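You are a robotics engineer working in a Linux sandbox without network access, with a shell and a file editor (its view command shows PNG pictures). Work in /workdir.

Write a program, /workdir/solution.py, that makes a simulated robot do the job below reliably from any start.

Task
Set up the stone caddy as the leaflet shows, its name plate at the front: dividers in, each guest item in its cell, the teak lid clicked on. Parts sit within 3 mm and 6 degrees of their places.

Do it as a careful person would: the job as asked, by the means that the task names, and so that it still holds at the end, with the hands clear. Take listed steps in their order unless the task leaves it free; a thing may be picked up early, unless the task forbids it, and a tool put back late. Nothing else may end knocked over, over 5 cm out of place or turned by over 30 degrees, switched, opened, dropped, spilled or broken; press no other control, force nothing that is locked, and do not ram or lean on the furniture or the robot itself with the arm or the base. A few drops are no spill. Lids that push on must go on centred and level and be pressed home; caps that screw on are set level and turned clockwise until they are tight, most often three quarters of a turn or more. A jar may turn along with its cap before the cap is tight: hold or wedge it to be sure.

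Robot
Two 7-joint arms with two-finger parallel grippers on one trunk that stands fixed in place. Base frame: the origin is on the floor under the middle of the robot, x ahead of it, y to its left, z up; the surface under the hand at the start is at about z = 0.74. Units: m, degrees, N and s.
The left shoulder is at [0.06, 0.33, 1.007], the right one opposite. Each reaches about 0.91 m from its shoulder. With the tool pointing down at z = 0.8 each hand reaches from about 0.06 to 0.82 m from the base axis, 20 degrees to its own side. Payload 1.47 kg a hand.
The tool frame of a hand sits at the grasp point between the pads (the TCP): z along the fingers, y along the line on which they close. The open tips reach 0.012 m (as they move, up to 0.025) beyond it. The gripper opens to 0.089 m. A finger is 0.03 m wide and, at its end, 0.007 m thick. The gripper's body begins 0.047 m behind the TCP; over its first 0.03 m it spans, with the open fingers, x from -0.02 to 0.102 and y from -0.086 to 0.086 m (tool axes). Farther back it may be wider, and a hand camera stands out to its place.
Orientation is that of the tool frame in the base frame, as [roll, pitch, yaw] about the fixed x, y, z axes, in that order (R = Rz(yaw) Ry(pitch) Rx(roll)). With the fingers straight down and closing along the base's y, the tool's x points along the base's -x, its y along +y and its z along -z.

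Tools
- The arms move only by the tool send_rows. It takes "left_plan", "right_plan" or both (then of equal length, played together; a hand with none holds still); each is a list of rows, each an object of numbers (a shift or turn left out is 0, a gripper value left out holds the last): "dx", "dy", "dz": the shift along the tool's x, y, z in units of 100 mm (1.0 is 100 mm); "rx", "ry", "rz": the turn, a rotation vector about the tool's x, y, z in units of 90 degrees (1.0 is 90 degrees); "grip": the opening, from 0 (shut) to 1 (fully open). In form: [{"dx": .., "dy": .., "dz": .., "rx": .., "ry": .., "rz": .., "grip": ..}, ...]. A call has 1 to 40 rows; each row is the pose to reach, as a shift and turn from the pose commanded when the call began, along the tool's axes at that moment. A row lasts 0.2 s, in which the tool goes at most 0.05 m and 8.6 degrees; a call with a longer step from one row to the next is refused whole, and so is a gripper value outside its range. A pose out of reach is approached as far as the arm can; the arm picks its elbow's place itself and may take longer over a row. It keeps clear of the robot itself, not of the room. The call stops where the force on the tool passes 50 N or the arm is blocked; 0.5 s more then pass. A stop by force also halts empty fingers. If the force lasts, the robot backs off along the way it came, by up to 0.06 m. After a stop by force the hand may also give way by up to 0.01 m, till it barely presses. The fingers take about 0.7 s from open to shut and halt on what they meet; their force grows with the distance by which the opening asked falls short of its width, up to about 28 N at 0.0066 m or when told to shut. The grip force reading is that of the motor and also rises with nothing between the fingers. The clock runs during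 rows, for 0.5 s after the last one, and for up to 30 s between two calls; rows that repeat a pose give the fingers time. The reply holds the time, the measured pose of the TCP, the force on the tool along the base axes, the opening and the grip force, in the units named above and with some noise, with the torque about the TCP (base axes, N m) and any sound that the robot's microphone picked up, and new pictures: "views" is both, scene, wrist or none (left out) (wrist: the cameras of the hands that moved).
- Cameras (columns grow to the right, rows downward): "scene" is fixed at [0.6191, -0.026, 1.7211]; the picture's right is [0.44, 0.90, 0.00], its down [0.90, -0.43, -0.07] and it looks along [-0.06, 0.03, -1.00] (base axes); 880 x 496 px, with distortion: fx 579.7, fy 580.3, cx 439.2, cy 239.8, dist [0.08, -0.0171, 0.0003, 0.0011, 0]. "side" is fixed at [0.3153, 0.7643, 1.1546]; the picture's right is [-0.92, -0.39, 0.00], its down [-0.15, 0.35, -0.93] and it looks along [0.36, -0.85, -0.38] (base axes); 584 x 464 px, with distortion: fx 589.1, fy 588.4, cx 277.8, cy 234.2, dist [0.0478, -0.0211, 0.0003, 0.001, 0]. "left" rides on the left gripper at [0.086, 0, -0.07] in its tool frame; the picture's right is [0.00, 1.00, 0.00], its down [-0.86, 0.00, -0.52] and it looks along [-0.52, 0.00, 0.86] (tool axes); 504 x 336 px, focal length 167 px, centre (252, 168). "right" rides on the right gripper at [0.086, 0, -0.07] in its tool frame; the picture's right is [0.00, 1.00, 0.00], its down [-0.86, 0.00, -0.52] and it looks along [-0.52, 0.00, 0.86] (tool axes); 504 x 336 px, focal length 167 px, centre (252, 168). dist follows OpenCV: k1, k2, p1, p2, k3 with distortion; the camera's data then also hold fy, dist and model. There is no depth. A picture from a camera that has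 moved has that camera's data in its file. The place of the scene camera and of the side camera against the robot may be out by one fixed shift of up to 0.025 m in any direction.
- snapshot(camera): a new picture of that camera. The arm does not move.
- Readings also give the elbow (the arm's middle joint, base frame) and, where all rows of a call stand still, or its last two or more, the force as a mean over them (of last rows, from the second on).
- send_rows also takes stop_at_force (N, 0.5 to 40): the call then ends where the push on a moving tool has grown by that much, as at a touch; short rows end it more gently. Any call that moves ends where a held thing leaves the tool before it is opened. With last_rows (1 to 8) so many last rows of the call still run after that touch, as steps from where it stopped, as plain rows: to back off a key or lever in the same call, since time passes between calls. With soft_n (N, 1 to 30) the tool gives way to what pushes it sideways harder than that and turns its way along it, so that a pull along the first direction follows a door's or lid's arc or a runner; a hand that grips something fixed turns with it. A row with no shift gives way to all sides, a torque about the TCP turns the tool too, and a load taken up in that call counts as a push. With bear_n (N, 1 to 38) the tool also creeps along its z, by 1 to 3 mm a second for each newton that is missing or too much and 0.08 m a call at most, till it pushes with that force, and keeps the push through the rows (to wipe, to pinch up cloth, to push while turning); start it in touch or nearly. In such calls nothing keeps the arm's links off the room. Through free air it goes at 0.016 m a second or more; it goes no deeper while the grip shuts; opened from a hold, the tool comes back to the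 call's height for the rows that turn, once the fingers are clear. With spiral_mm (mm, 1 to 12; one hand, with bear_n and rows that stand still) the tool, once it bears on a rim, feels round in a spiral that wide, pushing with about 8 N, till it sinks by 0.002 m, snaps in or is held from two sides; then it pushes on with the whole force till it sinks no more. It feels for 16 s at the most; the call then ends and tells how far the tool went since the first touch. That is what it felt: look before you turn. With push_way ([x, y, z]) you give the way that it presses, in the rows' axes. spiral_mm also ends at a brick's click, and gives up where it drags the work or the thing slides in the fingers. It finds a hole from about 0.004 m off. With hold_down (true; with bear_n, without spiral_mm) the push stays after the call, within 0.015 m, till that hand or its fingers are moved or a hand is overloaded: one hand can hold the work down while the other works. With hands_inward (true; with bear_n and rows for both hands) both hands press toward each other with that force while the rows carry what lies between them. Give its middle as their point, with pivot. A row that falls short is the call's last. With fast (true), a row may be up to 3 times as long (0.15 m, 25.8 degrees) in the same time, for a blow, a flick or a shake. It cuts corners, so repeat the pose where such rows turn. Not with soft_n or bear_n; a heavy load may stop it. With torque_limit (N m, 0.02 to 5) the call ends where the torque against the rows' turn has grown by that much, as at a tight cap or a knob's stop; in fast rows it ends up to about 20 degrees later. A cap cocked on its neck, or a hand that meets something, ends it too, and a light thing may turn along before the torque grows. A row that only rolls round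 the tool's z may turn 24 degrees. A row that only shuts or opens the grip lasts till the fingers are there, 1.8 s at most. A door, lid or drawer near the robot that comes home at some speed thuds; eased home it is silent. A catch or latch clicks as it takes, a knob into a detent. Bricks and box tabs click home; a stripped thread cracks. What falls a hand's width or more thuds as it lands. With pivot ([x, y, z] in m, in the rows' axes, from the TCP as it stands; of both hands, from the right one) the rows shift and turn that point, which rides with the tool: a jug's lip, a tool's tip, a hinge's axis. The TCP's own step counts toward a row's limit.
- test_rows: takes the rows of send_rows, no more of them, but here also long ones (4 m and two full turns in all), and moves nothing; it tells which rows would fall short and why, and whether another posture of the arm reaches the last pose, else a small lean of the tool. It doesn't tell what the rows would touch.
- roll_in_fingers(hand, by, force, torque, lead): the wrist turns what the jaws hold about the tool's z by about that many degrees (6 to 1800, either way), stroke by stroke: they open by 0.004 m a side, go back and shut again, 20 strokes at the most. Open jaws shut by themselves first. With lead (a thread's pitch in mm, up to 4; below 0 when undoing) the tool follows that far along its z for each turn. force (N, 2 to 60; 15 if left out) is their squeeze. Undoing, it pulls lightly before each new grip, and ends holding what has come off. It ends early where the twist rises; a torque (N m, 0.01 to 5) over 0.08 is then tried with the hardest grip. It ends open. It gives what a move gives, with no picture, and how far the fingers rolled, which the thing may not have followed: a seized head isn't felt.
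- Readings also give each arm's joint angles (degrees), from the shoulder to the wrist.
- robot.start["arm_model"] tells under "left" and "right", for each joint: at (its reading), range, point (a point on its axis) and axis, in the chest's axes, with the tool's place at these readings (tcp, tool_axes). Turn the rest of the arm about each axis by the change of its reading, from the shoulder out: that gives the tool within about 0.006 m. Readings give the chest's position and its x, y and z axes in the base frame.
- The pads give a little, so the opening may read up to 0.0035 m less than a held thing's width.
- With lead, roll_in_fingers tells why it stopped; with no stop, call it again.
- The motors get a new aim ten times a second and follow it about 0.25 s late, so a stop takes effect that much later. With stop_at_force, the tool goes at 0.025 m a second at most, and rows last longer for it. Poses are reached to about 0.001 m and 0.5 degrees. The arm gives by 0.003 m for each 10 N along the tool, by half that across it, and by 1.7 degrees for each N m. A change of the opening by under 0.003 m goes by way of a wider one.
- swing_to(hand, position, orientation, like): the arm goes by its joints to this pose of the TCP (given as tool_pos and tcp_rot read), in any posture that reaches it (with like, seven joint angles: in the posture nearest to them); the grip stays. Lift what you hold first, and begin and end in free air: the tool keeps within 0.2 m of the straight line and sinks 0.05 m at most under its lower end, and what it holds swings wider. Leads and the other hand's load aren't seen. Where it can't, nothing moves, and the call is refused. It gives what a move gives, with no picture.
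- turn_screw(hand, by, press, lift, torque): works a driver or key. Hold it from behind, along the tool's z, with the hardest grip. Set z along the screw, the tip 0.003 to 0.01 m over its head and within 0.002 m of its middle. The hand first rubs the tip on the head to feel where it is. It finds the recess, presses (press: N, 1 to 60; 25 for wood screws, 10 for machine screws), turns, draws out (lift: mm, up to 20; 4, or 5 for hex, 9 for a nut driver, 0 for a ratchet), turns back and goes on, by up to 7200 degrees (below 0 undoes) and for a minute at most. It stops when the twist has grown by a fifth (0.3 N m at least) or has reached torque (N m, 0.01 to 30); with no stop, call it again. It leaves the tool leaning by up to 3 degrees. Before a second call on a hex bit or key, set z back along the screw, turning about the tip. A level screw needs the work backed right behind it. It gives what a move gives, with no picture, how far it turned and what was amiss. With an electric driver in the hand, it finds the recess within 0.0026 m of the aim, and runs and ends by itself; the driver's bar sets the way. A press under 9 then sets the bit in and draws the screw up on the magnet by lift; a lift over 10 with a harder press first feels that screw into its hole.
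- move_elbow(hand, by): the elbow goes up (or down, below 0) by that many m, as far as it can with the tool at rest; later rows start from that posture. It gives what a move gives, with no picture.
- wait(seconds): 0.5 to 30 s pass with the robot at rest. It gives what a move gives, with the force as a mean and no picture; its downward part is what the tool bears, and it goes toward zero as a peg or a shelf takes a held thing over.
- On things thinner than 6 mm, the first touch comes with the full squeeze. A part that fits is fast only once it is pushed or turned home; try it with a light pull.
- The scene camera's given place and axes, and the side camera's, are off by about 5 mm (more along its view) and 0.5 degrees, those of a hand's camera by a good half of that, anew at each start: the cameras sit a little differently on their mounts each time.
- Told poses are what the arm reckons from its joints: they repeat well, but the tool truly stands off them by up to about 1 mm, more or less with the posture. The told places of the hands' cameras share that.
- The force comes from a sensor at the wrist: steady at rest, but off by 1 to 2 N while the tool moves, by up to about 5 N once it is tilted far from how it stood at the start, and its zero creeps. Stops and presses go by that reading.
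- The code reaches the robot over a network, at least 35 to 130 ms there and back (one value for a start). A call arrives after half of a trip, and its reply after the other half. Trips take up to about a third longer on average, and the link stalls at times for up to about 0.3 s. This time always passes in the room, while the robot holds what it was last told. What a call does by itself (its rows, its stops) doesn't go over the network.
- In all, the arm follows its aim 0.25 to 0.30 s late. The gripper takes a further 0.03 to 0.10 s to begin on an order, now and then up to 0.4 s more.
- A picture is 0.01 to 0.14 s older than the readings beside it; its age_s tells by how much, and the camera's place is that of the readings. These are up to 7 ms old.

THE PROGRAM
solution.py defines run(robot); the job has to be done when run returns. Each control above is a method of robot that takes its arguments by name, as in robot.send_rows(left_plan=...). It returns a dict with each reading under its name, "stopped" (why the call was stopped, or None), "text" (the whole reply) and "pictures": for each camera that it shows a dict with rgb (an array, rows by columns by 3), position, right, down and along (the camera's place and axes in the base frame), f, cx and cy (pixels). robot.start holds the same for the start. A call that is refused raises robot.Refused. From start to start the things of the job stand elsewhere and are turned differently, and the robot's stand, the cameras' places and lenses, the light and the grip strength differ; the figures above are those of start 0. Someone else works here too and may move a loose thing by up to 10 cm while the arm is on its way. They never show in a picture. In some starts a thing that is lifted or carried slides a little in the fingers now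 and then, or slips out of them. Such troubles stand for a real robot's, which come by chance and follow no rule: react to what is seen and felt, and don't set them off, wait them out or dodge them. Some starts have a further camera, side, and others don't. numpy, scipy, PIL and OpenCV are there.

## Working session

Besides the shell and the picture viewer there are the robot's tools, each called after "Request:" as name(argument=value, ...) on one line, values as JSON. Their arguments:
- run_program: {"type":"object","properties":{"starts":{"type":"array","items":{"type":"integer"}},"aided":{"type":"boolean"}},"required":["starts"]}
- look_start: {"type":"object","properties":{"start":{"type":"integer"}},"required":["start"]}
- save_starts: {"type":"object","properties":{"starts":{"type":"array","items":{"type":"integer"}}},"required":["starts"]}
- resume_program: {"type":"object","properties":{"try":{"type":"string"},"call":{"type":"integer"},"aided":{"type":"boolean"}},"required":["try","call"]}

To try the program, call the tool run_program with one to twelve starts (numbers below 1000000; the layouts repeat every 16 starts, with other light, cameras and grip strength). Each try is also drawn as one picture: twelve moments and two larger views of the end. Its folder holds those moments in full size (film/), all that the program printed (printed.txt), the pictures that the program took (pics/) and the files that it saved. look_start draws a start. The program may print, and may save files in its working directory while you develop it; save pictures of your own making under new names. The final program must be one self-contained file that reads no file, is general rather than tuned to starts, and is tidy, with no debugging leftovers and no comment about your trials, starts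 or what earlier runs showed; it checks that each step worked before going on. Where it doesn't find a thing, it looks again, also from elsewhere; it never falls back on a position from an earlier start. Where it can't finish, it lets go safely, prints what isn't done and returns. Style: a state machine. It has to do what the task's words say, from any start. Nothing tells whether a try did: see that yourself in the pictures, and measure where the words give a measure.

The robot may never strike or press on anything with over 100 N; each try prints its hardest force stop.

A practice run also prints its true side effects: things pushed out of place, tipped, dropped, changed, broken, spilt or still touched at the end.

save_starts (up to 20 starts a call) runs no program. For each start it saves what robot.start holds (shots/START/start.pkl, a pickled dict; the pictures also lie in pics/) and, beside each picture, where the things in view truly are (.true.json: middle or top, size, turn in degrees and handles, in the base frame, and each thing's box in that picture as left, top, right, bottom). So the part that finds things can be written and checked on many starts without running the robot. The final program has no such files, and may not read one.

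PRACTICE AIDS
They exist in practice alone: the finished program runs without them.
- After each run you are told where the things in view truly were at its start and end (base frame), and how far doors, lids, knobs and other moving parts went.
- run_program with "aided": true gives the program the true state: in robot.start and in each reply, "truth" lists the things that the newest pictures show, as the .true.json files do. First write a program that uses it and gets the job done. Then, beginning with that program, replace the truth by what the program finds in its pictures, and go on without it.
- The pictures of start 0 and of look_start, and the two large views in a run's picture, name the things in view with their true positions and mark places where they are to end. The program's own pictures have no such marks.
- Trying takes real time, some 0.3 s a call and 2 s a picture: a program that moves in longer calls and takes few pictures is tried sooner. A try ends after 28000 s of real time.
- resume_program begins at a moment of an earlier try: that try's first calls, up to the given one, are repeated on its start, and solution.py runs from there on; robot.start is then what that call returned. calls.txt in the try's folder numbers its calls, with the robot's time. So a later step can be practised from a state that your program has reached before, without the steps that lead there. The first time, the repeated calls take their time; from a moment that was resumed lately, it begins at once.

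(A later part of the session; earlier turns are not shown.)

```bash
cd /workdir; cat src/a_head.py src/b_geometry.py src/b_gripper.py src/c_parts.py
```

```text
"""Sets up the amenity caddy as its leaflet shows.

The caddy is slid to a place within reach, its name plate toward the robot. Then the long
divider, the two short ones, the three bottles, the two boxes and the jar go in, and the teak
lid is clicked onto the jar. A state machine drives the work; each step is checked by sight
and touch before the next begins.

Things are found by their colours in the fixed camera, and measured by fitting the edges of
their shapes in the hand cameras. Units: metres, degrees and newtons, in the base frame.
A pose is a 4 x 4 matrix. A thing's own frame stands on the middle of its foot, z up.
"""
import collections
import contextlib
import itertools

import cv2
import numpy as np
from scipy.spatial.transform import Rotation



class Setback(Exception):
    """A step didn't work out."""

# ---------------------------------------------------------------------------------------------
# Geometry
# ---------------------------------------------------------------------------------------------

def wrap(angle, period=360.0):
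    return (angle + period / 2) % period - period / 2


def shift(x=0.0, y=0.0, z=0.0):
    pose = np.eye(4)
    pose[:3, 3] = x, y, z
    return pose


def turn(axis, angle):
    pose = np.eye(4)
    i, j = {'x': (1, 2), 'y': (2, 0), 'z': (0, 1)}[axis]
    c, s = np.cos(np.radians(angle)), np.sin(np.radians(angle))
    pose[i, i], pose[i, j], pose[j, i], pose[j, j] = c, -s, s, c
    return pose


def standing(x, y, z, yaw=0.0):
    return shift(x, y, z) @ turn('z', yaw)


def twist(vector):
    """The pose for a shift and a rotation vector (radians)."""
    pose = shift(*vector[:3])
    pose[:3, :3] = Rotation.from_rotvec(vector[3:]).as_matrix()
    return pose


def untwist(pose):
    return np.r_[pose[:3, 3], Rotation.from_matrix(pose[:3, :3]).as_rotvec()]


def inverse(pose):
    out = np.eye(4)
    out[:3, :3] = pose[:3, :3].T
    out[:3, 3] = -pose[:3, :3].T @ pose[:3, 3]
    return out


def apply(pose, points):
    return np.asarray(points) @ pose[:3, :3].T + pose[:3, 3]


def bearing(vector):
    return np.degrees(np.arctan2(vector[1], vector[0]))


def yaw_of(pose):
    return bearing(pose[:, 0])


def lean_of(pose):
    """The angle between the pose's z and straight up."""
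    return np.degrees(np.arccos(np.clip(pose[2, 2], -1, 1)))


def length(vector):
    return float(np.linalg.norm(vector))


def unit(vectors):
    return vectors / np.maximum(np.linalg.norm(vectors, axis=-1, keepdims=True), 1e-12)


class Block:
    """A box along the axes of its thing."""

    def __init__(self, x, y, z):
        self.low, self.high = np.sort([x, y, z], axis=1).T
        self.corners = np.array(list(itertools.product(*zip(self.low, self.high))))

    def distance(self, points):
        out = np.maximum(self.low - points, points - self.high)
        return np.linalg.norm(np.maximum(out, 0), axis=-1) + np.minimum(out.max(-1), 0)

    def skin(self, step):
        lines = [np.linspace(a, b, int(np.ceil((b - a) / step)) + 1)
                 for a, b in zip(self.low, self.high)]
        points = np.stack(np.meshgrid(*lines), axis=-1).reshape(-1, 3)
        return points[self.distance(points) > -1e-9]

    def crosses(self, starts, ways, grow):
        """Which of the stretches from starts to starts + ways pass through it."""
        ways = np.where(np.abs(ways) < 1e-12, 1e-12, ways)
        a, b = (self.low - grow - starts) / ways, (self.high + grow - starts) / ways
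        return np.maximum(np.minimum(a, b).max(-1), 0) < np.minimum(np.maximum(a, b).min(-1), 1)


class Drum:
    """A cylinder round the z axis of its thing."""

    def __init__(self, radius, foot, top):
        self.radius, self.foot, self.top = radius, foot, top
        around = np.linspace(0, 2 * np.pi, 20, endpoint=False)
        self.corners = np.array([(radius * np.cos(a), radius * np.sin(a), z)
                                 for z in (foot, top) for a in around])

    def distance(self, points):
        across = np.hypot(points[..., 0], points[..., 1]) - self.radius
        along = np.maximum(self.foot - points[..., 2], points[..., 2] - self.top)
        return (np.hypot(np.maximum(across, 0), np.maximum(along, 0))
                + np.minimum(np.maximum(across, along), 0))

    def skin(self, step):
        heights = np.linspace(self.foot, self.top, int(np.ceil((self.top - self.foot) / step)) + 1)
        return np.vstack([self.corners[:20] * (1, 1, 0) + (0, 0, z) for z in heights])

    def crosses(self, starts, ways, grow):
        a = np.maximum((ways[:, :2] ** 2).sum(1), 1e-14)
        b = (starts[:, :2] * ways[:, :2]).sum(1)
        square = b * b - a * ((starts[:, :2] ** 2).sum(1) - (self.radius + grow) ** 2)
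        root = np.sqrt(np.maximum(square, 0))
        rise = np.where(np.abs(ways[:, 2]) < 1e-12, 1e-12, ways[:, 2])
        c, d = (self.foot - grow - starts[:, 2]) / rise, (self.top + grow - starts[:, 2]) / rise
        enter = np.maximum(np.maximum((-b - root) / a, np.minimum(c, d)), 0)
        leave = np.minimum(np.minimum((-b + root) / a, np.maximum(c, d)), 1)
        return (square > 0) & (enter < leave)


class Shape:
    """Convex solids, and the edges by which a camera can measure them."""

    STEP = 0.002

    def __init__(self, *solids):
        self.solids = list(solids)
        self.corners = np.vstack([solid.corners for solid in solids])
        ends = np.cumsum([0] + [len(solid.corners) for solid in solids])
        self.spans = [slice(a, b) for a, b in zip(ends, ends[1:])]      # each solid's corners
        self.low, self.high = self.corners.min(0), self.corners.max(0)
        self.middle = (self.low + self.high) / 2
        self.skin = np.vstack([solid.skin(0.012) for solid in solids])
        self.limbs = []
        self.wire = np.zeros((0, 4, 3))     # point, tangent and the normals of the two faces

    def add_line(self, start, end, first, second, gaps=()):
        start, end = np.array(start, float), np.array(end, float)
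        size = length(end - start)
        along = np.linspace(0.0012, size - 0.0012, max(2, round(size / self.STEP)))
        for gap in gaps:
            along = along[np.abs(along - size / 2 - gap) > 0.005]
        way = (end - start) / size
        self.wire = np.vstack([self.wire, [(start + way * s, way, first, second) for s in along]])
        return self

    def add_block_edges(self, block, gaps=None):
        """All twelve edges; gaps tells, by the side's z (1 or -1), where notches cut along x."""
        axes, ends = np.eye(3), {-1: block.low, 1: block.high}
        for way, (j, k) in enumerate(((2, 1), (2, 0), (0, 1))):
            for side_j, side_k in itertools.product((-1, 1), repeat=2):
                start = block.low.copy()
                start[j], start[k] = ends[side_j][j], ends[side_k][k]
                end = start.copy()
                end[way] = block.high[way]
                cuts = (gaps or {}).get(side_j, ()) if way == 0 else ()
                self.add_line(start, end, axes[j] * side_j, axes[k] * side_k, cuts)
        return self

    def add_ring(self, radius, z, facing):
        around = np.linspace(0, 2 * np.pi, round(2 * np.pi * radius / self.STEP), endpoint=False)
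        out = np.c_[np.cos(around), np.sin(around), 0 * around]
        ring = [(o * radius + (0, 0, z), (-o[1], o[0], 0), (0, 0, facing), o) for o in out]
        self.wire = np.vstack([self.wire, ring])
        return self

    def add_limbs(self, *drums):
        self.limbs += drums
        return self

    def distance(self, points):
        return np.min([solid.distance(points) for solid in self.solids], axis=0)

    def crosses(self, starts, ways, grow=0.0):
        return np.any([solid.crosses(starts, ways, grow) for solid in self.solids], axis=0)

    def edges(self, eye):
        """The edge points that show from eye, with tangents, the way off the thing, and
        whether each lies on its outline."""
        points, tangents, first, second = self.wire.transpose(1, 0, 2)
        sight = unit(eye - points)
        a, b = (first * sight).sum(1), (second * sight).sum(1)
        sliver = ((a > 0) & (a < 0.06)) | ((b > 0) & (b < 0.06))
        shown = ((a > 0) | (b > 0)) & ~sliver
        crease = (a > 0) & (b > 0)
        outward = np.where(crease[:, None], second - first, first + second)
        parts = [(points[shown], tangents[shown], outward[shown], crease[shown])]
        for drum in self.limbs:
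            if np.hypot(*eye[:2]) > drum.radius * 1.2:
                spread = np.arccos(drum.radius / np.hypot(*eye[:2]))
                z = np.arange(drum.foot + 0.002, drum.top - 0.001, self.STEP)[:, None] * (0, 0, 1)
                for angle in np.arctan2(eye[1], eye[0]) + np.array([-spread, spread]):
                    out = np.array([np.cos(angle), np.sin(angle), 0])
                    parts.append((z + out * drum.radius, 0 * z + (0, 0, 1), 0 * z + out,
                                  np.zeros(len(z), bool)))
        points, tangents, outward, crease = (np.concatenate(part) for part in zip(*parts))
        outside = points + np.where(crease[:, None], 0, unit(outward) * 0.0008)
        free = ~self.crosses(outside + unit(eye - points) * 0.001, eye - points)
        outline = ~crease & ~self.crosses(outside, points - eye)
        return points[free], tangents[free], outward[free], outline[free]



# ---------------------------------------------------------------------------------------------
# The gripper
# ---------------------------------------------------------------------------------------------

DOWN = turn('x', 180)
FULL_GAP = 0.0889
CAMERA_MOUNT = (0.086, 0.0, -0.07)


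def tip_reach(gap):
    """How far the finger tips reach beyond the TCP; they swing forward as they shut."""
    return np.sqrt(0.055 ** 2 - (gap / 2 - 0.009) ** 2) - 0.0299


def finger_blocks(gap):
    tip, blocks = tip_reach(gap), []
    for s in (-1, 1):
        inner = s * gap / 2
        blocks += [Block((-0.016, 0.016), (inner, inner + s * 0.007), (tip - 0.040, tip)),
                   Block((-0.016, 0.016), (inner, inner + s * 0.013), (tip - 0.045, tip - 0.017)),
                   Block((-0.020, 0.020), (inner, inner + s * 0.020), (tip - 0.056, tip - 0.037)),
                   Block((-0.020, 0.020), (inner, inner + s * 0.036), (tip - 0.075, tip - 0.050)),
                   Block((-0.020, 0.020), (s * 0.01, inner + s * 0.042), (-0.09, tip - 0.066))]
    return blocks


def gripper_points(gap):
    """Points on the skin of the fingers, the gripper's body, its camera and the wrist."""
    blocks = finger_blocks(gap)
    bulk = [Block((-0.022, 0.022), (-0.05, 0.05), (-0.08, -0.047)),
            Block((0.02, 0.106), (-0.025, 0.025), (-0.16, -0.058)),
            Drum(0.045, -0.16, -0.075), Drum(0.06, -0.32, -0.16)]
    return np.vstack([block.skin(0.008) for block in blocks[:4] + blocks[5:9]]
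                     + [solid.skin(0.02) for solid in blocks[4::5] + bulk])


class Grasp:
    """A way to hold a part: where on it the finger tips are, its width there, and how the tool
    is turned, all in the part's frame. A gentle grasp squeezes with about 10 N, which dents no
    carton. By a grasp that stands, the part can be stood on the table."""

    def __init__(self, tips, width, gentle=False, way=DOWN):
        self.tips, self.width, self.gentle = np.array(tips, float), width, gentle
        self.shut = max(width - (0.0032 if gentle else 0.008), 0)
        self.pose = shift(*tips) @ way @ shift(z=-tip_reach(width))
        self.slant = lean_of(way @ DOWN)
        self.stands = self.slant < 50

    def slanted(self, slant):
        """The same, with the tool leaning from the part's axis and the fingers above its foot."""
        way, lean = DOWN @ turn('y', slant), abs(np.sin(np.radians(slant)))
        tips = self.tips + way[:3, 2] * 0.005 * lean
        lacking = 0.002 + 0.016 * lean - tips[2]
        if lacking > 0:
            tips += way[:3, 0] * lacking / way[2, 0]
        return Grasp(tips, self.width, self.gentle, way)

    def holds(self, gap):
        """Whether fingers that were told to shut on the part have it, by the gap that is left."""
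        return (self.shut + self.width) / 2 < gap < self.width + 0.004

# ---------------------------------------------------------------------------------------------
# The parts
# ---------------------------------------------------------------------------------------------

TABLE = 0.74
RIM, FLOOR, PITCH = 0.040, 0.014, 0.045     # the caddy's rim, its floor and its cells' spacing
CADDY_HALF, WALL = np.array([0.077, 0.0545]), 0.012
STAND_FLOOR, STAND_TOP, DIVIDER_HEIGHT = 0.006, 0.017, 0.040

# Colours as log(red / green), log(blue / green), measured against the table in the same picture:
# that of grey things, and from there each hue's range of directions and its least strength.
GREY = np.array([0.12, -0.095])
HUES = {'teal': (163, 215, 0.30), 'blue': (115, 158, 0.33), 'purple': (45, 100, 0.20),
        'pink': (-18, 35, 0.14), 'wood': (-63, -28, 0.13), 'yellow': (-95, -65, 0.28)}


def caddy_shape():
    """The name plate is on the side toward -y."""
    (a, b), (c, d) = CADDY_HALF, CADDY_HALF - WALL
    shape = Shape(Block((-a, a), (-b, b), (0, FLOOR)),
                  *(Block((-a, a), (s * d, s * b), (0, RIM)) for s in (-1, 1)),
                  *(Block((s * c, s * a), (-b, b), (0, RIM)) for s in (-1, 1)))
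    up = (0, 0, 1)
    for s in (-1, 1):
        shape.add_line((-a, s * b, RIM), (a, s * b, RIM), up, (0, s, 0))
        shape.add_line((s * a, -b, RIM), (s * a, b, RIM), up, (s, 0, 0))
        shape.add_line((-c, s * d, RIM), (c, s * d, RIM), up, (0, -s, 0), (-PITCH / 2, PITCH / 2))
        shape.add_line((s * c, -d, RIM), (s * c, d, RIM), up, (-s, 0, 0), (0,))
    return shape


def leaflet_shape():
    """The board, in a frame that leans with it: x along its foot, z up its face."""
    half, height = 0.2115, 0.303
    shape = Shape(Block((-half, half), (0, 0.005), (0, height)))
    shape.add_line((-half, 0, 0), (half, 0, 0), (0, -1, 0), (0, 0, -1))
    for s in (-1, 1):
        shape.add_line((s * half, 0, 0), (s * half, 0, 0.2), (0, -1, 0), (s, 0, 0))
    return shape


def carton_shape():
    block = Block((-0.0184, 0.0184), (-0.0184, 0.0184), (0, 0.058))
    return Shape(block).add_block_edges(block)


def bottle_shape():
    body, cap = Drum(0.018, 0, 0.068), Drum(0.0125, 0.079, 0.092)
    shape = Shape(body, Drum(0.014, 0.068, 0.075), Drum(0.010, 0.075, 0.079), cap)
    shape.add_ring(0.0175, 0, -1).add_ring(0.0125, 0.079, -1).add_ring(0.012, 0.092, 1)
    return shape.add_limbs(body, cap)


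def jar_shape():
    body = Drum(0.018, 0, 0.0465)
    shape = Shape(body, Drum(0.014, 0.0465, 0.0535)).add_ring(0.0175, 0, -1)
    return shape.add_ring(0.018, 0.0465, 1).add_ring(0.0135, 0.0535, 1).add_limbs(body)


def lid_shape():
    drum = Drum(0.018, 0, 0.014)
    return Shape(drum).add_ring(0.0178, 0, -1).add_ring(0.0178, 0.014, 1).add_limbs(drum)


class Thing:
    """Something on the table.

    colours: its main colour, then others that it shows; contents: those of what may be in it.
    rests: the ways it can lie on the table, by name and the usual one first, each as its pose
    over a spot and the turn after which it looks the same (0 if round). Where it lies in none of
    them, on or against something, its rest is 'astray'.
    """

    def __init__(self, name, shape, colours, rests, contents=()):
        self.name, self.shape, self.rests = name, shape, rests
        self.colours, self.contents = colours, contents
        self.top, self.period = shape.high[2], rests['upright'][1]
        self.pose, self.rest = None, next(iter(rests))

    @property
    def middle(self):
        return apply(self.pose, self.shape.middle)


class Part(Thing):
    """Something that goes into the caddy.

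    home: its pose there. entry: how far above that it first meets something. grasps: the ways to
    hold it; the first, its head, is the one by which it goes in. marks: pale spots that tell its
    top from its foot where its outline doesn't, each a point and the way that it faces.
    """

    def __init__(self, name, shape, colours, rests, home, entry, grasps, marks=()):
        super().__init__(name, shape, colours, rests)
        self.home, self.entry, self.marks = home, entry, np.reshape(marks, (-1, 2, 3))
        self.grasps, self.head = grasps, grasps[0]
        self.is_divider = 'racked' in rests
        self.placed = self.held = False
        self.fell_near = None       # where it may have fallen, till that has been looked into

    def lose(self, place):
        """Notes that it has got away near this place."""
        self.pose, self.fell_near = None, np.array(place)
        self.placed = self.held = False

    def turned_over(self, pose):
        return pose @ shift(z=self.top) @ turn('y', 180)

    def spins(self):
        """The turns about its own axis after which it is as it was."""
        return [turn('z', angle) for angle in range(0, 360, self.period or 15)]


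def make_caddy():
    return Thing('caddy', caddy_shape(), ('grey',), {'upright': (np.eye(4), 180)}, (*HUES, 'dark'))


def make_leaflet():
    colours = ('grey', 'dark', *HUES)
    return Thing('leaflet', leaflet_shape(), colours, {'upright': (turn('x', -30), 360)})


def on_its_side(shape):
    return shift(0, shape.high[2] / 2, shape.high[1]) @ turn('x', 90)


def make_divider(name, size, notches, edge, home, entry, off_middle):
    """The notches are in its upper edge (1) or its lower one (-1). Where it lies flat, it is
    taken from edge to edge, at one end."""
    block = Block((-size / 2, size / 2), (-0.0025, 0.0025), (0, DIVIDER_HEIGHT))
    shape, half = Shape(block).add_block_edges(block, {edge: notches}), DIVIDER_HEIGHT / 2
    rests = {'racked': (shift(z=STAND_FLOOR), 180), 'upright': (np.eye(4), 180),
             'fallen': (on_its_side(shape), 180)}
    grasps = [Grasp((off_middle, 0, 0.021), 0.005)]
    grasps += [Grasp((size / 2 - 0.015, -0.0017 * face, half), DIVIDER_HEIGHT,
                     way=turn('x', 90 * face) @ turn('z', spin))
               for face in (-1, 1) for spin in (0, 180)]
    marks = [((x, 0, half + edge * z), (0, face, 0))
             for x in notches for z in (0.006, 0.011, 0.016) for face in (-1, 1)]
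    return Part(name, shape, ('wood',), rests, home, entry, grasps, marks)


def item_grasps(head, waist):
    slants = (0, 15, -15, 30, -30, 45, -45, 90, -90, 135, -135)
    return [head] + [waist.slanted(slant) for slant in slants]


def make_item(name, shape, colours, period, column, row, head, waist, marks=()):
    """An item that is short enough can also be taken from end to end."""
    rests = {'upright': (np.eye(4), period), 'fallen': (on_its_side(shape), 180 if period else 360)}
    home, size = shift(column * PITCH, row * PITCH / 2, FLOOR), shape.high[2]
    grasps = item_grasps(head, waist)
    if size < FULL_GAP - 0.024:
        grasps += [Grasp((0, 0.004, size / 2), size, waist.gentle, turn('x', -90) @ turn('z', spin))
                   for spin in (0, 180)]
    return Part(name, shape, colours, rests, home, DIVIDER_HEIGHT, grasps, marks)


def make_bottle(name, colour, column):
    return make_item(name, bottle_shape(), (colour, 'grey', 'dark'), 0, column, 1,
                     Grasp((0, 0, 0.080), 0.025), Grasp((0, 0, 0.042), 0.036))


def make_carton(name, colour, column):
    """Its marks are the line of print under its top."""
    marks = [apply(turn('z', side), [(0.0184, y, z), (1, 0, 0)]) for side in range(0, 360, 90)
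             for y in np.linspace(-0.011, 0.011, 9) for z in (0.046, 0.048, 0.050)]
    return make_item(name, carton_shape(), (colour,), 90, column, -1,
                     Grasp((0, 0, 0.042), 0.0368, True), Grasp((0, 0, 0.026), 0.0368, True), marks)


def make_parts():
    """The parts in the leaflet's order. The back row is toward +y. A short divider is held
    beside its middle, where it crosses the long one."""
    crossings = (-PITCH / 2, PITCH / 2)
    shorts = [make_divider(which + ' short divider', 0.092, (0,), -1, standing(x, 0, FLOOR, 90),
                           DIVIDER_HEIGHT, -PITCH / 2)
              for which, x in zip(('first', 'second'), crossings)]
    lid_grasps = item_grasps(Grasp((0, 0, 0.004), 0.036), Grasp((0, 0, 0.006), 0.036))
    return [make_divider('long divider', 0.137, crossings, 1, shift(z=FLOOR), RIM - FLOOR, 0),
            *shorts,
            make_bottle('shampoo', 'yellow', -1),
            make_bottle('body lotion', 'pink', 0),
            make_bottle('shower gel', 'teal', 1),
            make_carton('bath salts', 'purple', -1),
            make_carton('shower cap', 'blue', 1),
            make_item('cotton jar', jar_shape(), ('grey',), 0, 0, -1,
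                      Grasp((0, 0, 0.0475), 0.0287), Grasp((0, 0, 0.022), 0.036)),
            Part('teak lid', lid_shape(), ('wood',), {'upright': (np.eye(4), 0)},
                 shift(z=0.0465), 0.007, lid_grasps)]
```

```bash
cd /workdir; cat src/d_vision.py src/e_search.py
```

```text
# ---------------------------------------------------------------------------------------------
# Vision
# ---------------------------------------------------------------------------------------------

def paint(mask, pixels):
    hull = cv2.convexHull(np.round(np.clip(pixels, -4e3, 4e3) * 8).astype(np.int32))
    cv2.fillConvexPoly(mask, hull, 1, shift=3)


def disc(radius):
    return cv2.getStructuringElement(cv2.MORPH_ELLIPSE, (2 * radius + 1, 2 * radius + 1))


class View:
    """A picture, sorted by colour, with the camera that took it."""

    def __init__(self, camera, picture, fixes, tool=None, gap=None):
        self.camera, self.fixes, self.tool, self.gap = camera, fixes, tool, gap
        self.told = shift(*(picture['position'] if tool is None else apply(tool, CAMERA_MOUNT)))
        axes = np.column_stack([picture[key] for key in ('right', 'down', 'along')])
        self.told[:3, :3] = Rotation.from_matrix(axes).as_matrix()
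        self.focal = np.array([picture['f'], picture.get('fy', picture['f'])])
        self.centre = np.array([picture['cx'], picture['cy']]) - 0.5
        self.dist = np.asarray(picture.get('dist', np.zeros(5)), float)
        self.rgb = np.asarray(picture['rgb'], np.float32)
        self.size = self.rgb.shape[:2]
        self.sort_colours()
        self.covered = self.own_hand() if tool is not None else np.zeros(self.size, bool)

    @property
    def pose(self):
        return self.told @ twist(self.fixes[self.camera])

    def sort_colours(self):
        logs = np.log(cv2.GaussianBlur(self.rgb, (0, 0), 0.8) + 4)
        sample = logs[::3, ::3].reshape(-1, 3)
        sample = sample[sample[:, 1] > np.log(60)]
        blueness = sample[:, 2] - sample[:, 0]
        counts, steps = np.histogram(blueness, 90, (-0.3, 0.6))
        counts = np.convolve(counts, np.hanning(9), 'same')
        peaks = (counts >= np.roll(counts, 1)) & (counts >= np.roll(counts, -1))
        bluest = steps[np.flatnonzero(peaks & (counts > 0.15 * counts.max()))[-1]]
        table = sample[np.abs(blueness - bluest) < 0.04]
        self.light = logs[..., 1] - np.median(table[:, 1])
        tint = (logs[..., ::2] - logs[..., 1:2]) - np.median(table[:, ::2] - table[:, 1:2], axis=0)
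        self.tint = tint - GREY.astype(np.float32)
        strength = np.linalg.norm(self.tint, axis=2)
        hue = np.degrees(np.arctan2(self.tint[..., 1], self.tint[..., 0]))
        self.masks = {name: ((hue - low) % 360 < high - low) & (strength > least)
                      for name, (low, high, least) in HUES.items()}
        coloured = np.any(list(self.masks.values()), axis=0)
        self.faint = {name: ((hue - low + 12) % 360 < high - low + 24) & (strength > 0.4 * least)
                      for name, (low, high, least) in HUES.items() if name != 'blue'}
        self.masks['table'] = ~coloured & (np.linalg.norm(tint, axis=2) < strength)
        plain = ~coloured & ~self.masks['table']
        self.masks['grey'] = plain & (self.light > -0.62)
        self.masks['dark'] = ~coloured & (self.light < -0.62)

    def own_hand(self):
        """The pixels that the camera's own gripper may cover."""
        mask = np.zeros(self.size, np.uint8)
        mask[290:] = 1
        for block in finger_blocks(self.gap):
            paint(mask, self.project(apply(self.tool, block.corners)))
        return cv2.dilate(mask, disc(2)) > 0

    def project(self, points, pose=None):
        seen = apply(inverse(self.pose if pose is None else pose), points)
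        flat = seen[..., :2] / np.maximum(seen[..., 2:], 0.005)
        if self.dist.any():
            k1, k2, p1, p2, k3 = self.dist
            x, y = flat[..., 0], flat[..., 1]
            r = np.minimum(x * x + y * y, 2.0)
            gain = 1 + r * (k1 + r * (k2 + r * k3))
            flat = np.stack([x * gain + 2 * p1 * x * y + p2 * (r + 2 * x * x),
                             y * gain + 2 * p2 * x * y + p1 * (r + 2 * y * y)], axis=-1)
        return flat * self.focal + self.centre

    def onto_level(self, pixels, z):
        """Where the rays of these pixels meet the height z."""
        flat = ((np.reshape(pixels, (-1, 1, 2)) - self.centre) / self.focal).astype(float)
        flat = cv2.undistortPoints(flat, np.eye(3), self.dist)[:, 0]
        pose = self.pose
        rays = np.c_[flat, np.ones(len(flat))] @ pose[:3, :3].T
        return pose[:3, 3] + rays * ((z - pose[2, 3]) / np.minimum(rays[:, 2], -1e-3))[:, None]

    def silhouette(self, shape, pose, grow=0, above=0.0):
        """The pixels that the shape covers, or as much of it as lies above a height: a mask, and
        the window of the picture that it fills."""
        corners = apply(pose, shape.corners)
        pixels = self.project(np.maximum(corners, (-np.inf, -np.inf, above)))
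        low = np.clip(pixels.min(0) - grow - 1, 0, np.array(self.size[::-1]) - 1).astype(int)
        high = np.clip(pixels.max(0) + grow + 2, low + 1, self.size[::-1]).astype(int)
        mask = np.zeros((high - low)[::-1], np.uint8)
        for solid in shape.spans:
            if corners[solid, 2].max() > above:
                paint(mask, pixels[solid] - low)
        if grow:
            mask = cv2.dilate(mask, disc(grow))
        return mask > 0, np.s_[low[1]:high[1], low[0]:high[0]]

    def inside(self, pixels, margin=3):
        return np.all((pixels > margin) & (pixels < np.array(self.size[::-1]) - 1 - margin), axis=-1)

    def open_to(self, pixels):
        """Which of the pixels are in the picture, and not covered by the camera's own gripper."""
        return self.inside(pixels) & (self.sample(self.covered, pixels[None])[0] < 0.1)

    def sample(self, image, pixels):
        flat = pixels.reshape(len(pixels), -1, 2).astype(np.float32)
        out = cv2.remap(image.astype(np.float32, copy=False), flat, None, cv2.INTER_LINEAR,
                        borderMode=cv2.BORDER_REPLICATE)
        return out.reshape(pixels.shape[:-1] + image.shape[2:])


def find_edges(view, shape, pose, colours, hiders, reach):
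    """Seeks each visible edge point of the shape within reach pixels of where it should show.

    Returns the points (in the thing's frame), the pixels where they were found, the edges'
    normals there, which of them lie on the outline, and the number of points that were sought.
    """
    camera = view.pose
    points, tangents, outward, outline = shape.edges(apply(inverse(pose), camera[:3, 3]))
    placed = apply(pose, points)
    pixels = view.project(placed, camera)
    along = view.project(apply(pose, points + tangents * 0.001), camera) - pixels
    keep = view.inside(pixels) & (np.linalg.norm(along, axis=1) > 0.12 * view.focal[0] * 0.001
                                  / np.linalg.norm(placed - camera[:3, 3], axis=1))
    for other, its_pose in hiders:
        local = inverse(its_pose)
        starts = apply(local, placed)
        keep &= ~other.crosses(starts, apply(local, camera[:3, 3]) - starts, 0.0015)
    if keep.any():
        keep[keep] = view.sample(view.covered, pixels[keep, None])[:, 0] < 0.1
    if not keep.any():
        return np.zeros((0, 3)), np.zeros((0, 2)), np.zeros((0, 2)), np.zeros(0), 0
    points, outward, outline, pixels = points[keep], outward[keep], outline[keep], pixels[keep]
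    along = unit(along[keep])
    normals = np.c_[-along[:, 1], along[:, 0]]
    off = view.project(apply(pose, points + outward * 0.001), camera) - pixels
    normals *= np.where((normals * off).sum(1) < 0, -1, 1)[:, None]

    steps = np.arange(-reach - 2, reach + 2.01, 0.5)
    grid = (pixels[:, None, None] + normals[:, None, None] * steps[:, None, None]
            + along[:, None, None] * np.array([-1.0, 0.0, 1.0])[:, None])
    profile = view.sample(view.rgb, grid).mean(2)
    slope = (profile[:, 5:-3] - profile[:, 3:-5])
    strength = np.linalg.norm(slope, axis=2)
    own = np.any([view.faint.get(c, view.masks[c]) for c in colours], axis=0)
    if colours[0] == 'grey':
        own = view.masks['grey']
    own = view.sample(own, grid).mean(2)
    inner, outer = own[:, :-8], own[:, 8:]
    gate = inner * np.where(outline[:, None], 1 - 0.75 * outer, 1.0)
    if colours[0] == 'grey':
        gate = gate * np.where(slope.sum(2) < 0, 1.0, 0.4 * (1 - outer))
    peak = (strength >= np.roll(strength, 1, 1)) & (strength >= np.roll(strength, -1, 1))
    peak[:, [0, -1]] = False
    score = peak * gate * np.sqrt(strength) * np.exp(-0.5 * (steps[4:-4] / reach) ** 2)
    best, rows = np.clip(score.argmax(1), 1, score.shape[1] - 2), np.arange(len(score))
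    before, at, after = (strength[rows, best + i] for i in (-1, 0, 1))
    where = steps[4:-4][best] + 0.25 * (before - after) / np.minimum(before - 2 * at + after, -1e-6)
    found = (score[rows, best] > 1.0) & (at > 7)
    pixels = pixels + normals * where[:, None]
    return points[found], pixels[found], normals[found], outline[found], len(points)


class Estimate:
    """A thing's pose as a fit may change it: by a twist about pivot, of the given spread
    (metres and degrees). With in_hand, pose and pivot count from the tool of each view.
    A seventh unknown takes up the pixels by which blur makes the thing look thicker."""

    def __init__(self, shape, colours, pose, spread, pivot=None, in_hand=False):
        self.shape, self.colours, self.in_hand = shape, colours, in_hand
        self.start = pose
        self.pivot = shift(*apply(pose, shape.middle)) if pivot is None else pivot
        self.spread = np.r_[spread[:3], np.radians(spread[3:]), 0.4] + 1e-7
        self.change = np.zeros(7)
        self.matched = self.sought = 0

    @property
    def pose(self):
        return self.pivot @ twist(self.change[:6]) @ inverse(self.pivot) @ self.start

    @property
    def share(self):
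        return self.matched / max(self.sought, 1)

    def frame(self, view):
        return view.tool if self.in_hand else np.eye(4)


def fit(sightings, hiders=(), reaches=(4, 3, 2, 1.5), camera_spread=None):
    """Fits estimates to the edges in views. sightings pairs each view with the estimates that
    it shows. With camera_spread, the mounting error of the views' camera is fitted too."""
    estimates = list(dict.fromkeys(e for _, shown in sightings for e in shown))
    fix = sightings[0][0].fixes[sightings[0][0].camera]
    spreads = np.concatenate([e.spread for e in estimates] + [np.full(6, 1e-7)])
    if camera_spread is not None:
        spreads[-6:] = np.r_[camera_spread[:3], np.radians(camera_spread[3:])]
    for reach in reaches:
        matches = []
        for e in estimates:
            e.sought = 0
        for view, shown in sightings:
            for e in shown:
                others = [(o.shape, o.frame(view) @ o.pose) for o in shown if o is not e]
                *found, sought = find_edges(view, e.shape, e.frame(view) @ e.pose, e.colours,
                                            list(hiders) + others, reach)
                matches.append((view, e, *found))
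                e.sought += sought
        for _ in range(4):
            state = np.concatenate([e.change for e in estimates] + [fix * (camera_spread is not None)])
            normal, pull = np.diag(spreads ** -2.0), -state / spreads ** 2
            for e in estimates:
                e.matched = 0
            for view, e, points, pixels, normals, outline in matches:
                camera, pivot = view.pose, e.frame(view) @ e.pivot
                placed = apply(e.frame(view) @ e.pose, points)
                miss = ((view.project(placed, camera) - pixels) * normals).sum(1) + e.change[6] * outline
                seen, scaled = apply(inverse(camera), placed), normals * view.focal
                slope = np.c_[scaled, -(scaled * seen[:, :2]).sum(1) / seen[:, 2]] / seen[:, 2:]
                local = slope @ camera[:3, :3].T @ pivot[:3, :3]
                lever = apply(inverse(pivot), placed) - e.change[:3]
                rows, i = np.zeros((len(miss), len(spreads))), 7 * estimates.index(e)
                rows[:, i:i + 7] = np.c_[local, np.cross(lever, local), outline]
                rows[:, -6:] = -np.c_[slope, np.cross(seen, slope)]
                weight = 2.0 / (1 + (miss / (0.3 * reach)) ** 2) ** 2
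                normal += rows.T @ (rows * weight[:, None])
                pull -= rows.T @ (weight * miss)
                e.matched += int((np.abs(miss) < 0.8).sum())
            step = np.linalg.solve(normal, pull)
            for i, e in enumerate(estimates):
                e.change = e.change + step[7 * i:7 * i + 7]
            if camera_spread is not None:
                fix += step[-6:]



CELL = 0.003
GROUND = np.stack(np.meshgrid(np.arange(0.2, 1.1, CELL), np.arange(-0.66, 0.66, CELL),
                              indexing='ij'), axis=-1)


def seen_from_above(view, image, z):
    """The image, laid onto the level z as a map over GROUND; 0 outside the picture."""
    points = np.dstack([GROUND, np.full(GROUND.shape[:2], z)])
    pixels = view.project(points)
    ahead = apply(inverse(view.pose), points)[..., 2] > 0.02
    return view.sample(image, pixels) * (view.inside(pixels, 0) & ahead)


def find_leaflet(view, leaflet):
    """The leaflet stands where a band of its width is not table, with table before and beside."""
    board = ~view.masks['table'] & ~view.covered
    board = cv2.blur(board.astype(np.float32), (3, 3))
    half, lie = leaflet.shape.high[0], leaflet.rests['upright'][0]
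    across, up = np.linspace(-half + 0.01, half - 0.01, 14), np.linspace(0.01, 0.09, 5)
    inside = ([(x, 0, 0.01) for x in across], [(s * (half - 0.01), 0, z) for z in up for s in (-1, 1)])
    outside = ([(x, -0.008, -0.008) for x in across], *([(s * (half + 0.012), 0, z) for z in up]
                                                        for s in (-1, 1)))
    spots = GROUND[GROUND[:, 0, 0] > 0.55][::2, ::2].reshape(-1, 2)
    spots = np.c_[spots, np.full(len(spots), TABLE)]
    spots = spots[np.abs(view.sample(cv2.blur(board, (15, 15)), view.project(spots)[None])[0] - 0.5) < 0.4]
    best = 0.0, None
    for yaw in range(-135, -44, 2):
        def cover(points):
            pixels = view.project(spots[None] + apply(turn('z', yaw) @ lie, points)[:, None])
            return view.sample(board, pixels).mean(0)

        scores = np.min([cover(p) for p in inside], 0) - np.mean([cover(p) for p in outside], 0)
        if scores.max() > best[0]:
            best = scores.max(), standing(*spots[scores.argmax()], yaw) @ lie
    return best


class Search:
    """Looks for one thing in one view by its colours. Others are things whose place is known;
    they may hide it with what they have above the level of its foot."""

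    def __init__(self, view, thing, others, level=TABLE):
        self.view, self.thing = view, thing
        self.own = view.masks[thing.colours[0]] & ~view.covered
        self.weights = np.where(self.own, 1.0, -1.0).astype(np.float32)
        for colour in thing.colours[1:] + thing.contents:
            self.weights[view.masks[colour]] = 0.25
        self.blind = view.covered.copy()
        for other in others:
            mask, window = view.silhouette(other.shape, other.pose, 2)
            theirs = np.any([view.masks[colour][window] for colour in other.colours], axis=0)
            self.blind[window] |= mask & (theirs == (self.weights[window] > 0))
            mask, window = view.silhouette(other.shape, other.pose, 2, level)
            self.blind[window] |= mask & (self.weights[window] < 0)
        self.own &= ~self.blind
        self.weights[self.blind] = 0

    def overlap(self, pose):
        mask, window = self.view.silhouette(self.thing.shape, pose)
        return float(self.weights[window][mask].sum())

    def merit(self, pose):
        """Near 1 where the thing's colours fill its outline and don't spill over it; None
        where too little of it would show."""
        wide, window = self.view.silhouette(self.thing.shape, pose, 5)
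        mask = cv2.erode(wide.astype(np.uint8), disc(5)) > 0
        ring = wide & ~(cv2.dilate(mask.astype(np.uint8), disc(1)) > 0) & ~self.blind[window]
        shown = mask & ~self.blind[window]
        framed = self.view.inside(self.view.project(apply(pose, self.thing.shape.corners)))
        if shown.sum() < max(15, 0.25 * mask.sum()) or framed.mean() < 0.4:
            return None
        own = self.own[window]
        filled = (self.weights[window][shown] > 0).mean() * min(1, 4 * own[shown].mean())
        return float(filled - (own[ring].mean() if ring.any() else 0))

    def stencil(self, pose):
        """A filter for the map: the thing's footprint, less a ring round it."""
        corners = apply(pose, self.thing.shape.corners)[:, :2]
        half = int(np.abs(corners).max() / CELL) + 7
        mask = np.zeros((2 * half + 1,) * 2, np.uint8)
        paint(mask, corners[:, ::-1] / CELL + half)
        ring = cv2.dilate(mask, disc(6)) - cv2.dilate(mask, disc(1))
        return (mask / mask.sum() - ring / ring.sum()).astype(np.float32)

    def anywhere(self):
        """The places where the thing may be, each with its merit, its pose and its rest."""
        found = []
        for rest, (lie, period) in self.thing.rests.items():
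            corners = apply(lie, self.thing.shape.corners)
            chart = seen_from_above(self.view, self.own, TABLE + 0.6 * corners[:, 2].max())
            yaws = np.arange(0, min(max(period, 1), 180), 10 if np.ptp(corners) > 0.09 else 22.5)
            replies = np.array([cv2.filter2D(chart, -1, self.stencil(turn('z', yaw) @ lie))
                                for yaw in yaws])
            strongest = replies.max(0)
            for _ in range(3):
                cell = np.unravel_index(strongest.argmax(), strongest.shape)
                if strongest[cell] < max(0.12, 0.5 * replies.max()):
                    break
                strongest[np.linalg.norm(GROUND - GROUND[cell], axis=-1) < 0.03] = 0
                yaw = yaws[replies[(slice(None), *cell)].argmax()]
                for flip in (0, 180) if period == 360 else (0,):
                    pose = climb([self], standing(*GROUND[cell], TABLE, yaw + flip) @ lie, rest)
                    found.append((self.merit(pose) or 0.0, pose, rest))
        return found


def freedom(thing, rest):
    """Which of the three shifts and three turns change the thing's look, as it rests so."""
    if rest == 'astray':
        return np.ones(6, bool)
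    return np.array([1, 1, 0, 0, 0, thing.rests[rest][1]], bool)


def overlap(searches, pose):
    return sum(search.overlap(pose) for search in searches)


def climb(searches, pose, rest):
    """The pose nearby that covers the thing's colours best."""
    thing, stride, best = searches[0].thing, 0.008, overlap(searches, pose)
    while stride > 0.0007:
        middle = shift(*apply(pose, thing.shape.middle))
        sizes = np.repeat((stride, stride / length(thing.shape.high - thing.shape.middle)), 3)
        trials = [middle @ twist(sign * step) @ inverse(middle) @ pose
                  for step in np.diag(sizes)[freedom(thing, rest)] for sign in (1, -1)]
        scores = [overlap(searches, trial) for trial in trials]
        if max(scores) > best:
            best, pose = max(scores), trials[int(np.argmax(scores))]
        else:
            stride /= 2
    return pose


def measure(views, thing, pose, rest, hiders, reaches=(3, 2, 1.5)):
    """Fits the thing to its edges in the views."""
    spread = np.where(freedom(thing, rest), np.repeat((0.004, 4), 3), (0, 0, 0.0003, 0, 0, 0))
    estimate = Estimate(thing.shape, thing.colours, pose, spread)
    fit([(view, [estimate]) for view in views], hiders, reaches)
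    return estimate


def coloured_space(searches, spot):
    """The points near the spot that show the thing's colour in all the views."""
    near = np.arange(-0.09, 0.09, 0.004)
    lines = spot[0] + near, spot[1] + near, TABLE + np.arange(0.002, 0.15, 0.004)
    points = np.stack(np.meshgrid(*lines), axis=-1).reshape(len(near), -1, 3)
    votes = sum(search.view.sample(search.own, search.view.project(points)) for search in searches)
    return points[votes > max(votes.max() - 0.5, 1.5)]


def first_guesses(searches, middle):
    """Poses to start from, with the thing's middle about there, each with its rest: for each way
    in which it may rest, the few that suit its colours best and are unlike each other."""
    thing, shape = searches[0].thing, searches[0].thing.shape
    guesses = {rest: [standing(*middle[:2], TABLE, yaw) @ lie for yaw in range(0, period or 1, 15)]
               for rest, (lie, period) in thing.rests.items()}
    guesses['astray'] = [standing(*middle, yaw) @ turn('x', tilt) @ turn('z', spin)
                         @ shift(*-shape.middle)
                         for yaw in range(0, 360, 20) for tilt in np.arange(0, 181, 22.5)
                         for spin in range(0, thing.period or 1, 30)]
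    for rest, poses in guesses.items():
        kept = []
        for pose in sorted(poses, key=lambda pose: -overlap(searches, pose)):
            if len(kept) < (10 if rest == 'astray' else 4) and all(
                    shape.distance(apply(inverse(other) @ pose, shape.corners)).max() > 0.007
                    for other in kept):
                kept.append(pose)
                yield pose, rest


def right_way_up(views, part, pose):
    """For a part whose outline is the same both ways up: the pose or the same turned over,
    whichever has the marks paler; in doubt, the more upright one."""
    def depth_of_colour(trial):
        points, ways = apply(trial, part.marks[:, 0]), part.marks[:, 1] @ trial[:3, :3].T
        depths, weights = [], []
        for view in views:
            pixels, facing = view.project(points), (unit(view.pose[:3, 3] - points) * ways).sum(1)
            depths.append(np.linalg.norm(view.sample(view.tint, pixels[None])[0], axis=1))
            weights.append(np.maximum(facing - 0.2, 1e-6) ** 2 * (view.open_to(pixels) + 1e-6))
        log('   marks', np.average(depths, weights=weights))
        return np.average(depths, weights=weights)

    def doubt(trial):
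        return (depth_of_colour(trial) if len(part.marks) else 0) - 0.05 * trial[2, 2]

    return pose if len(part.shape.solids) > 1 else min(pose, part.turned_over(pose), key=doubt)
```

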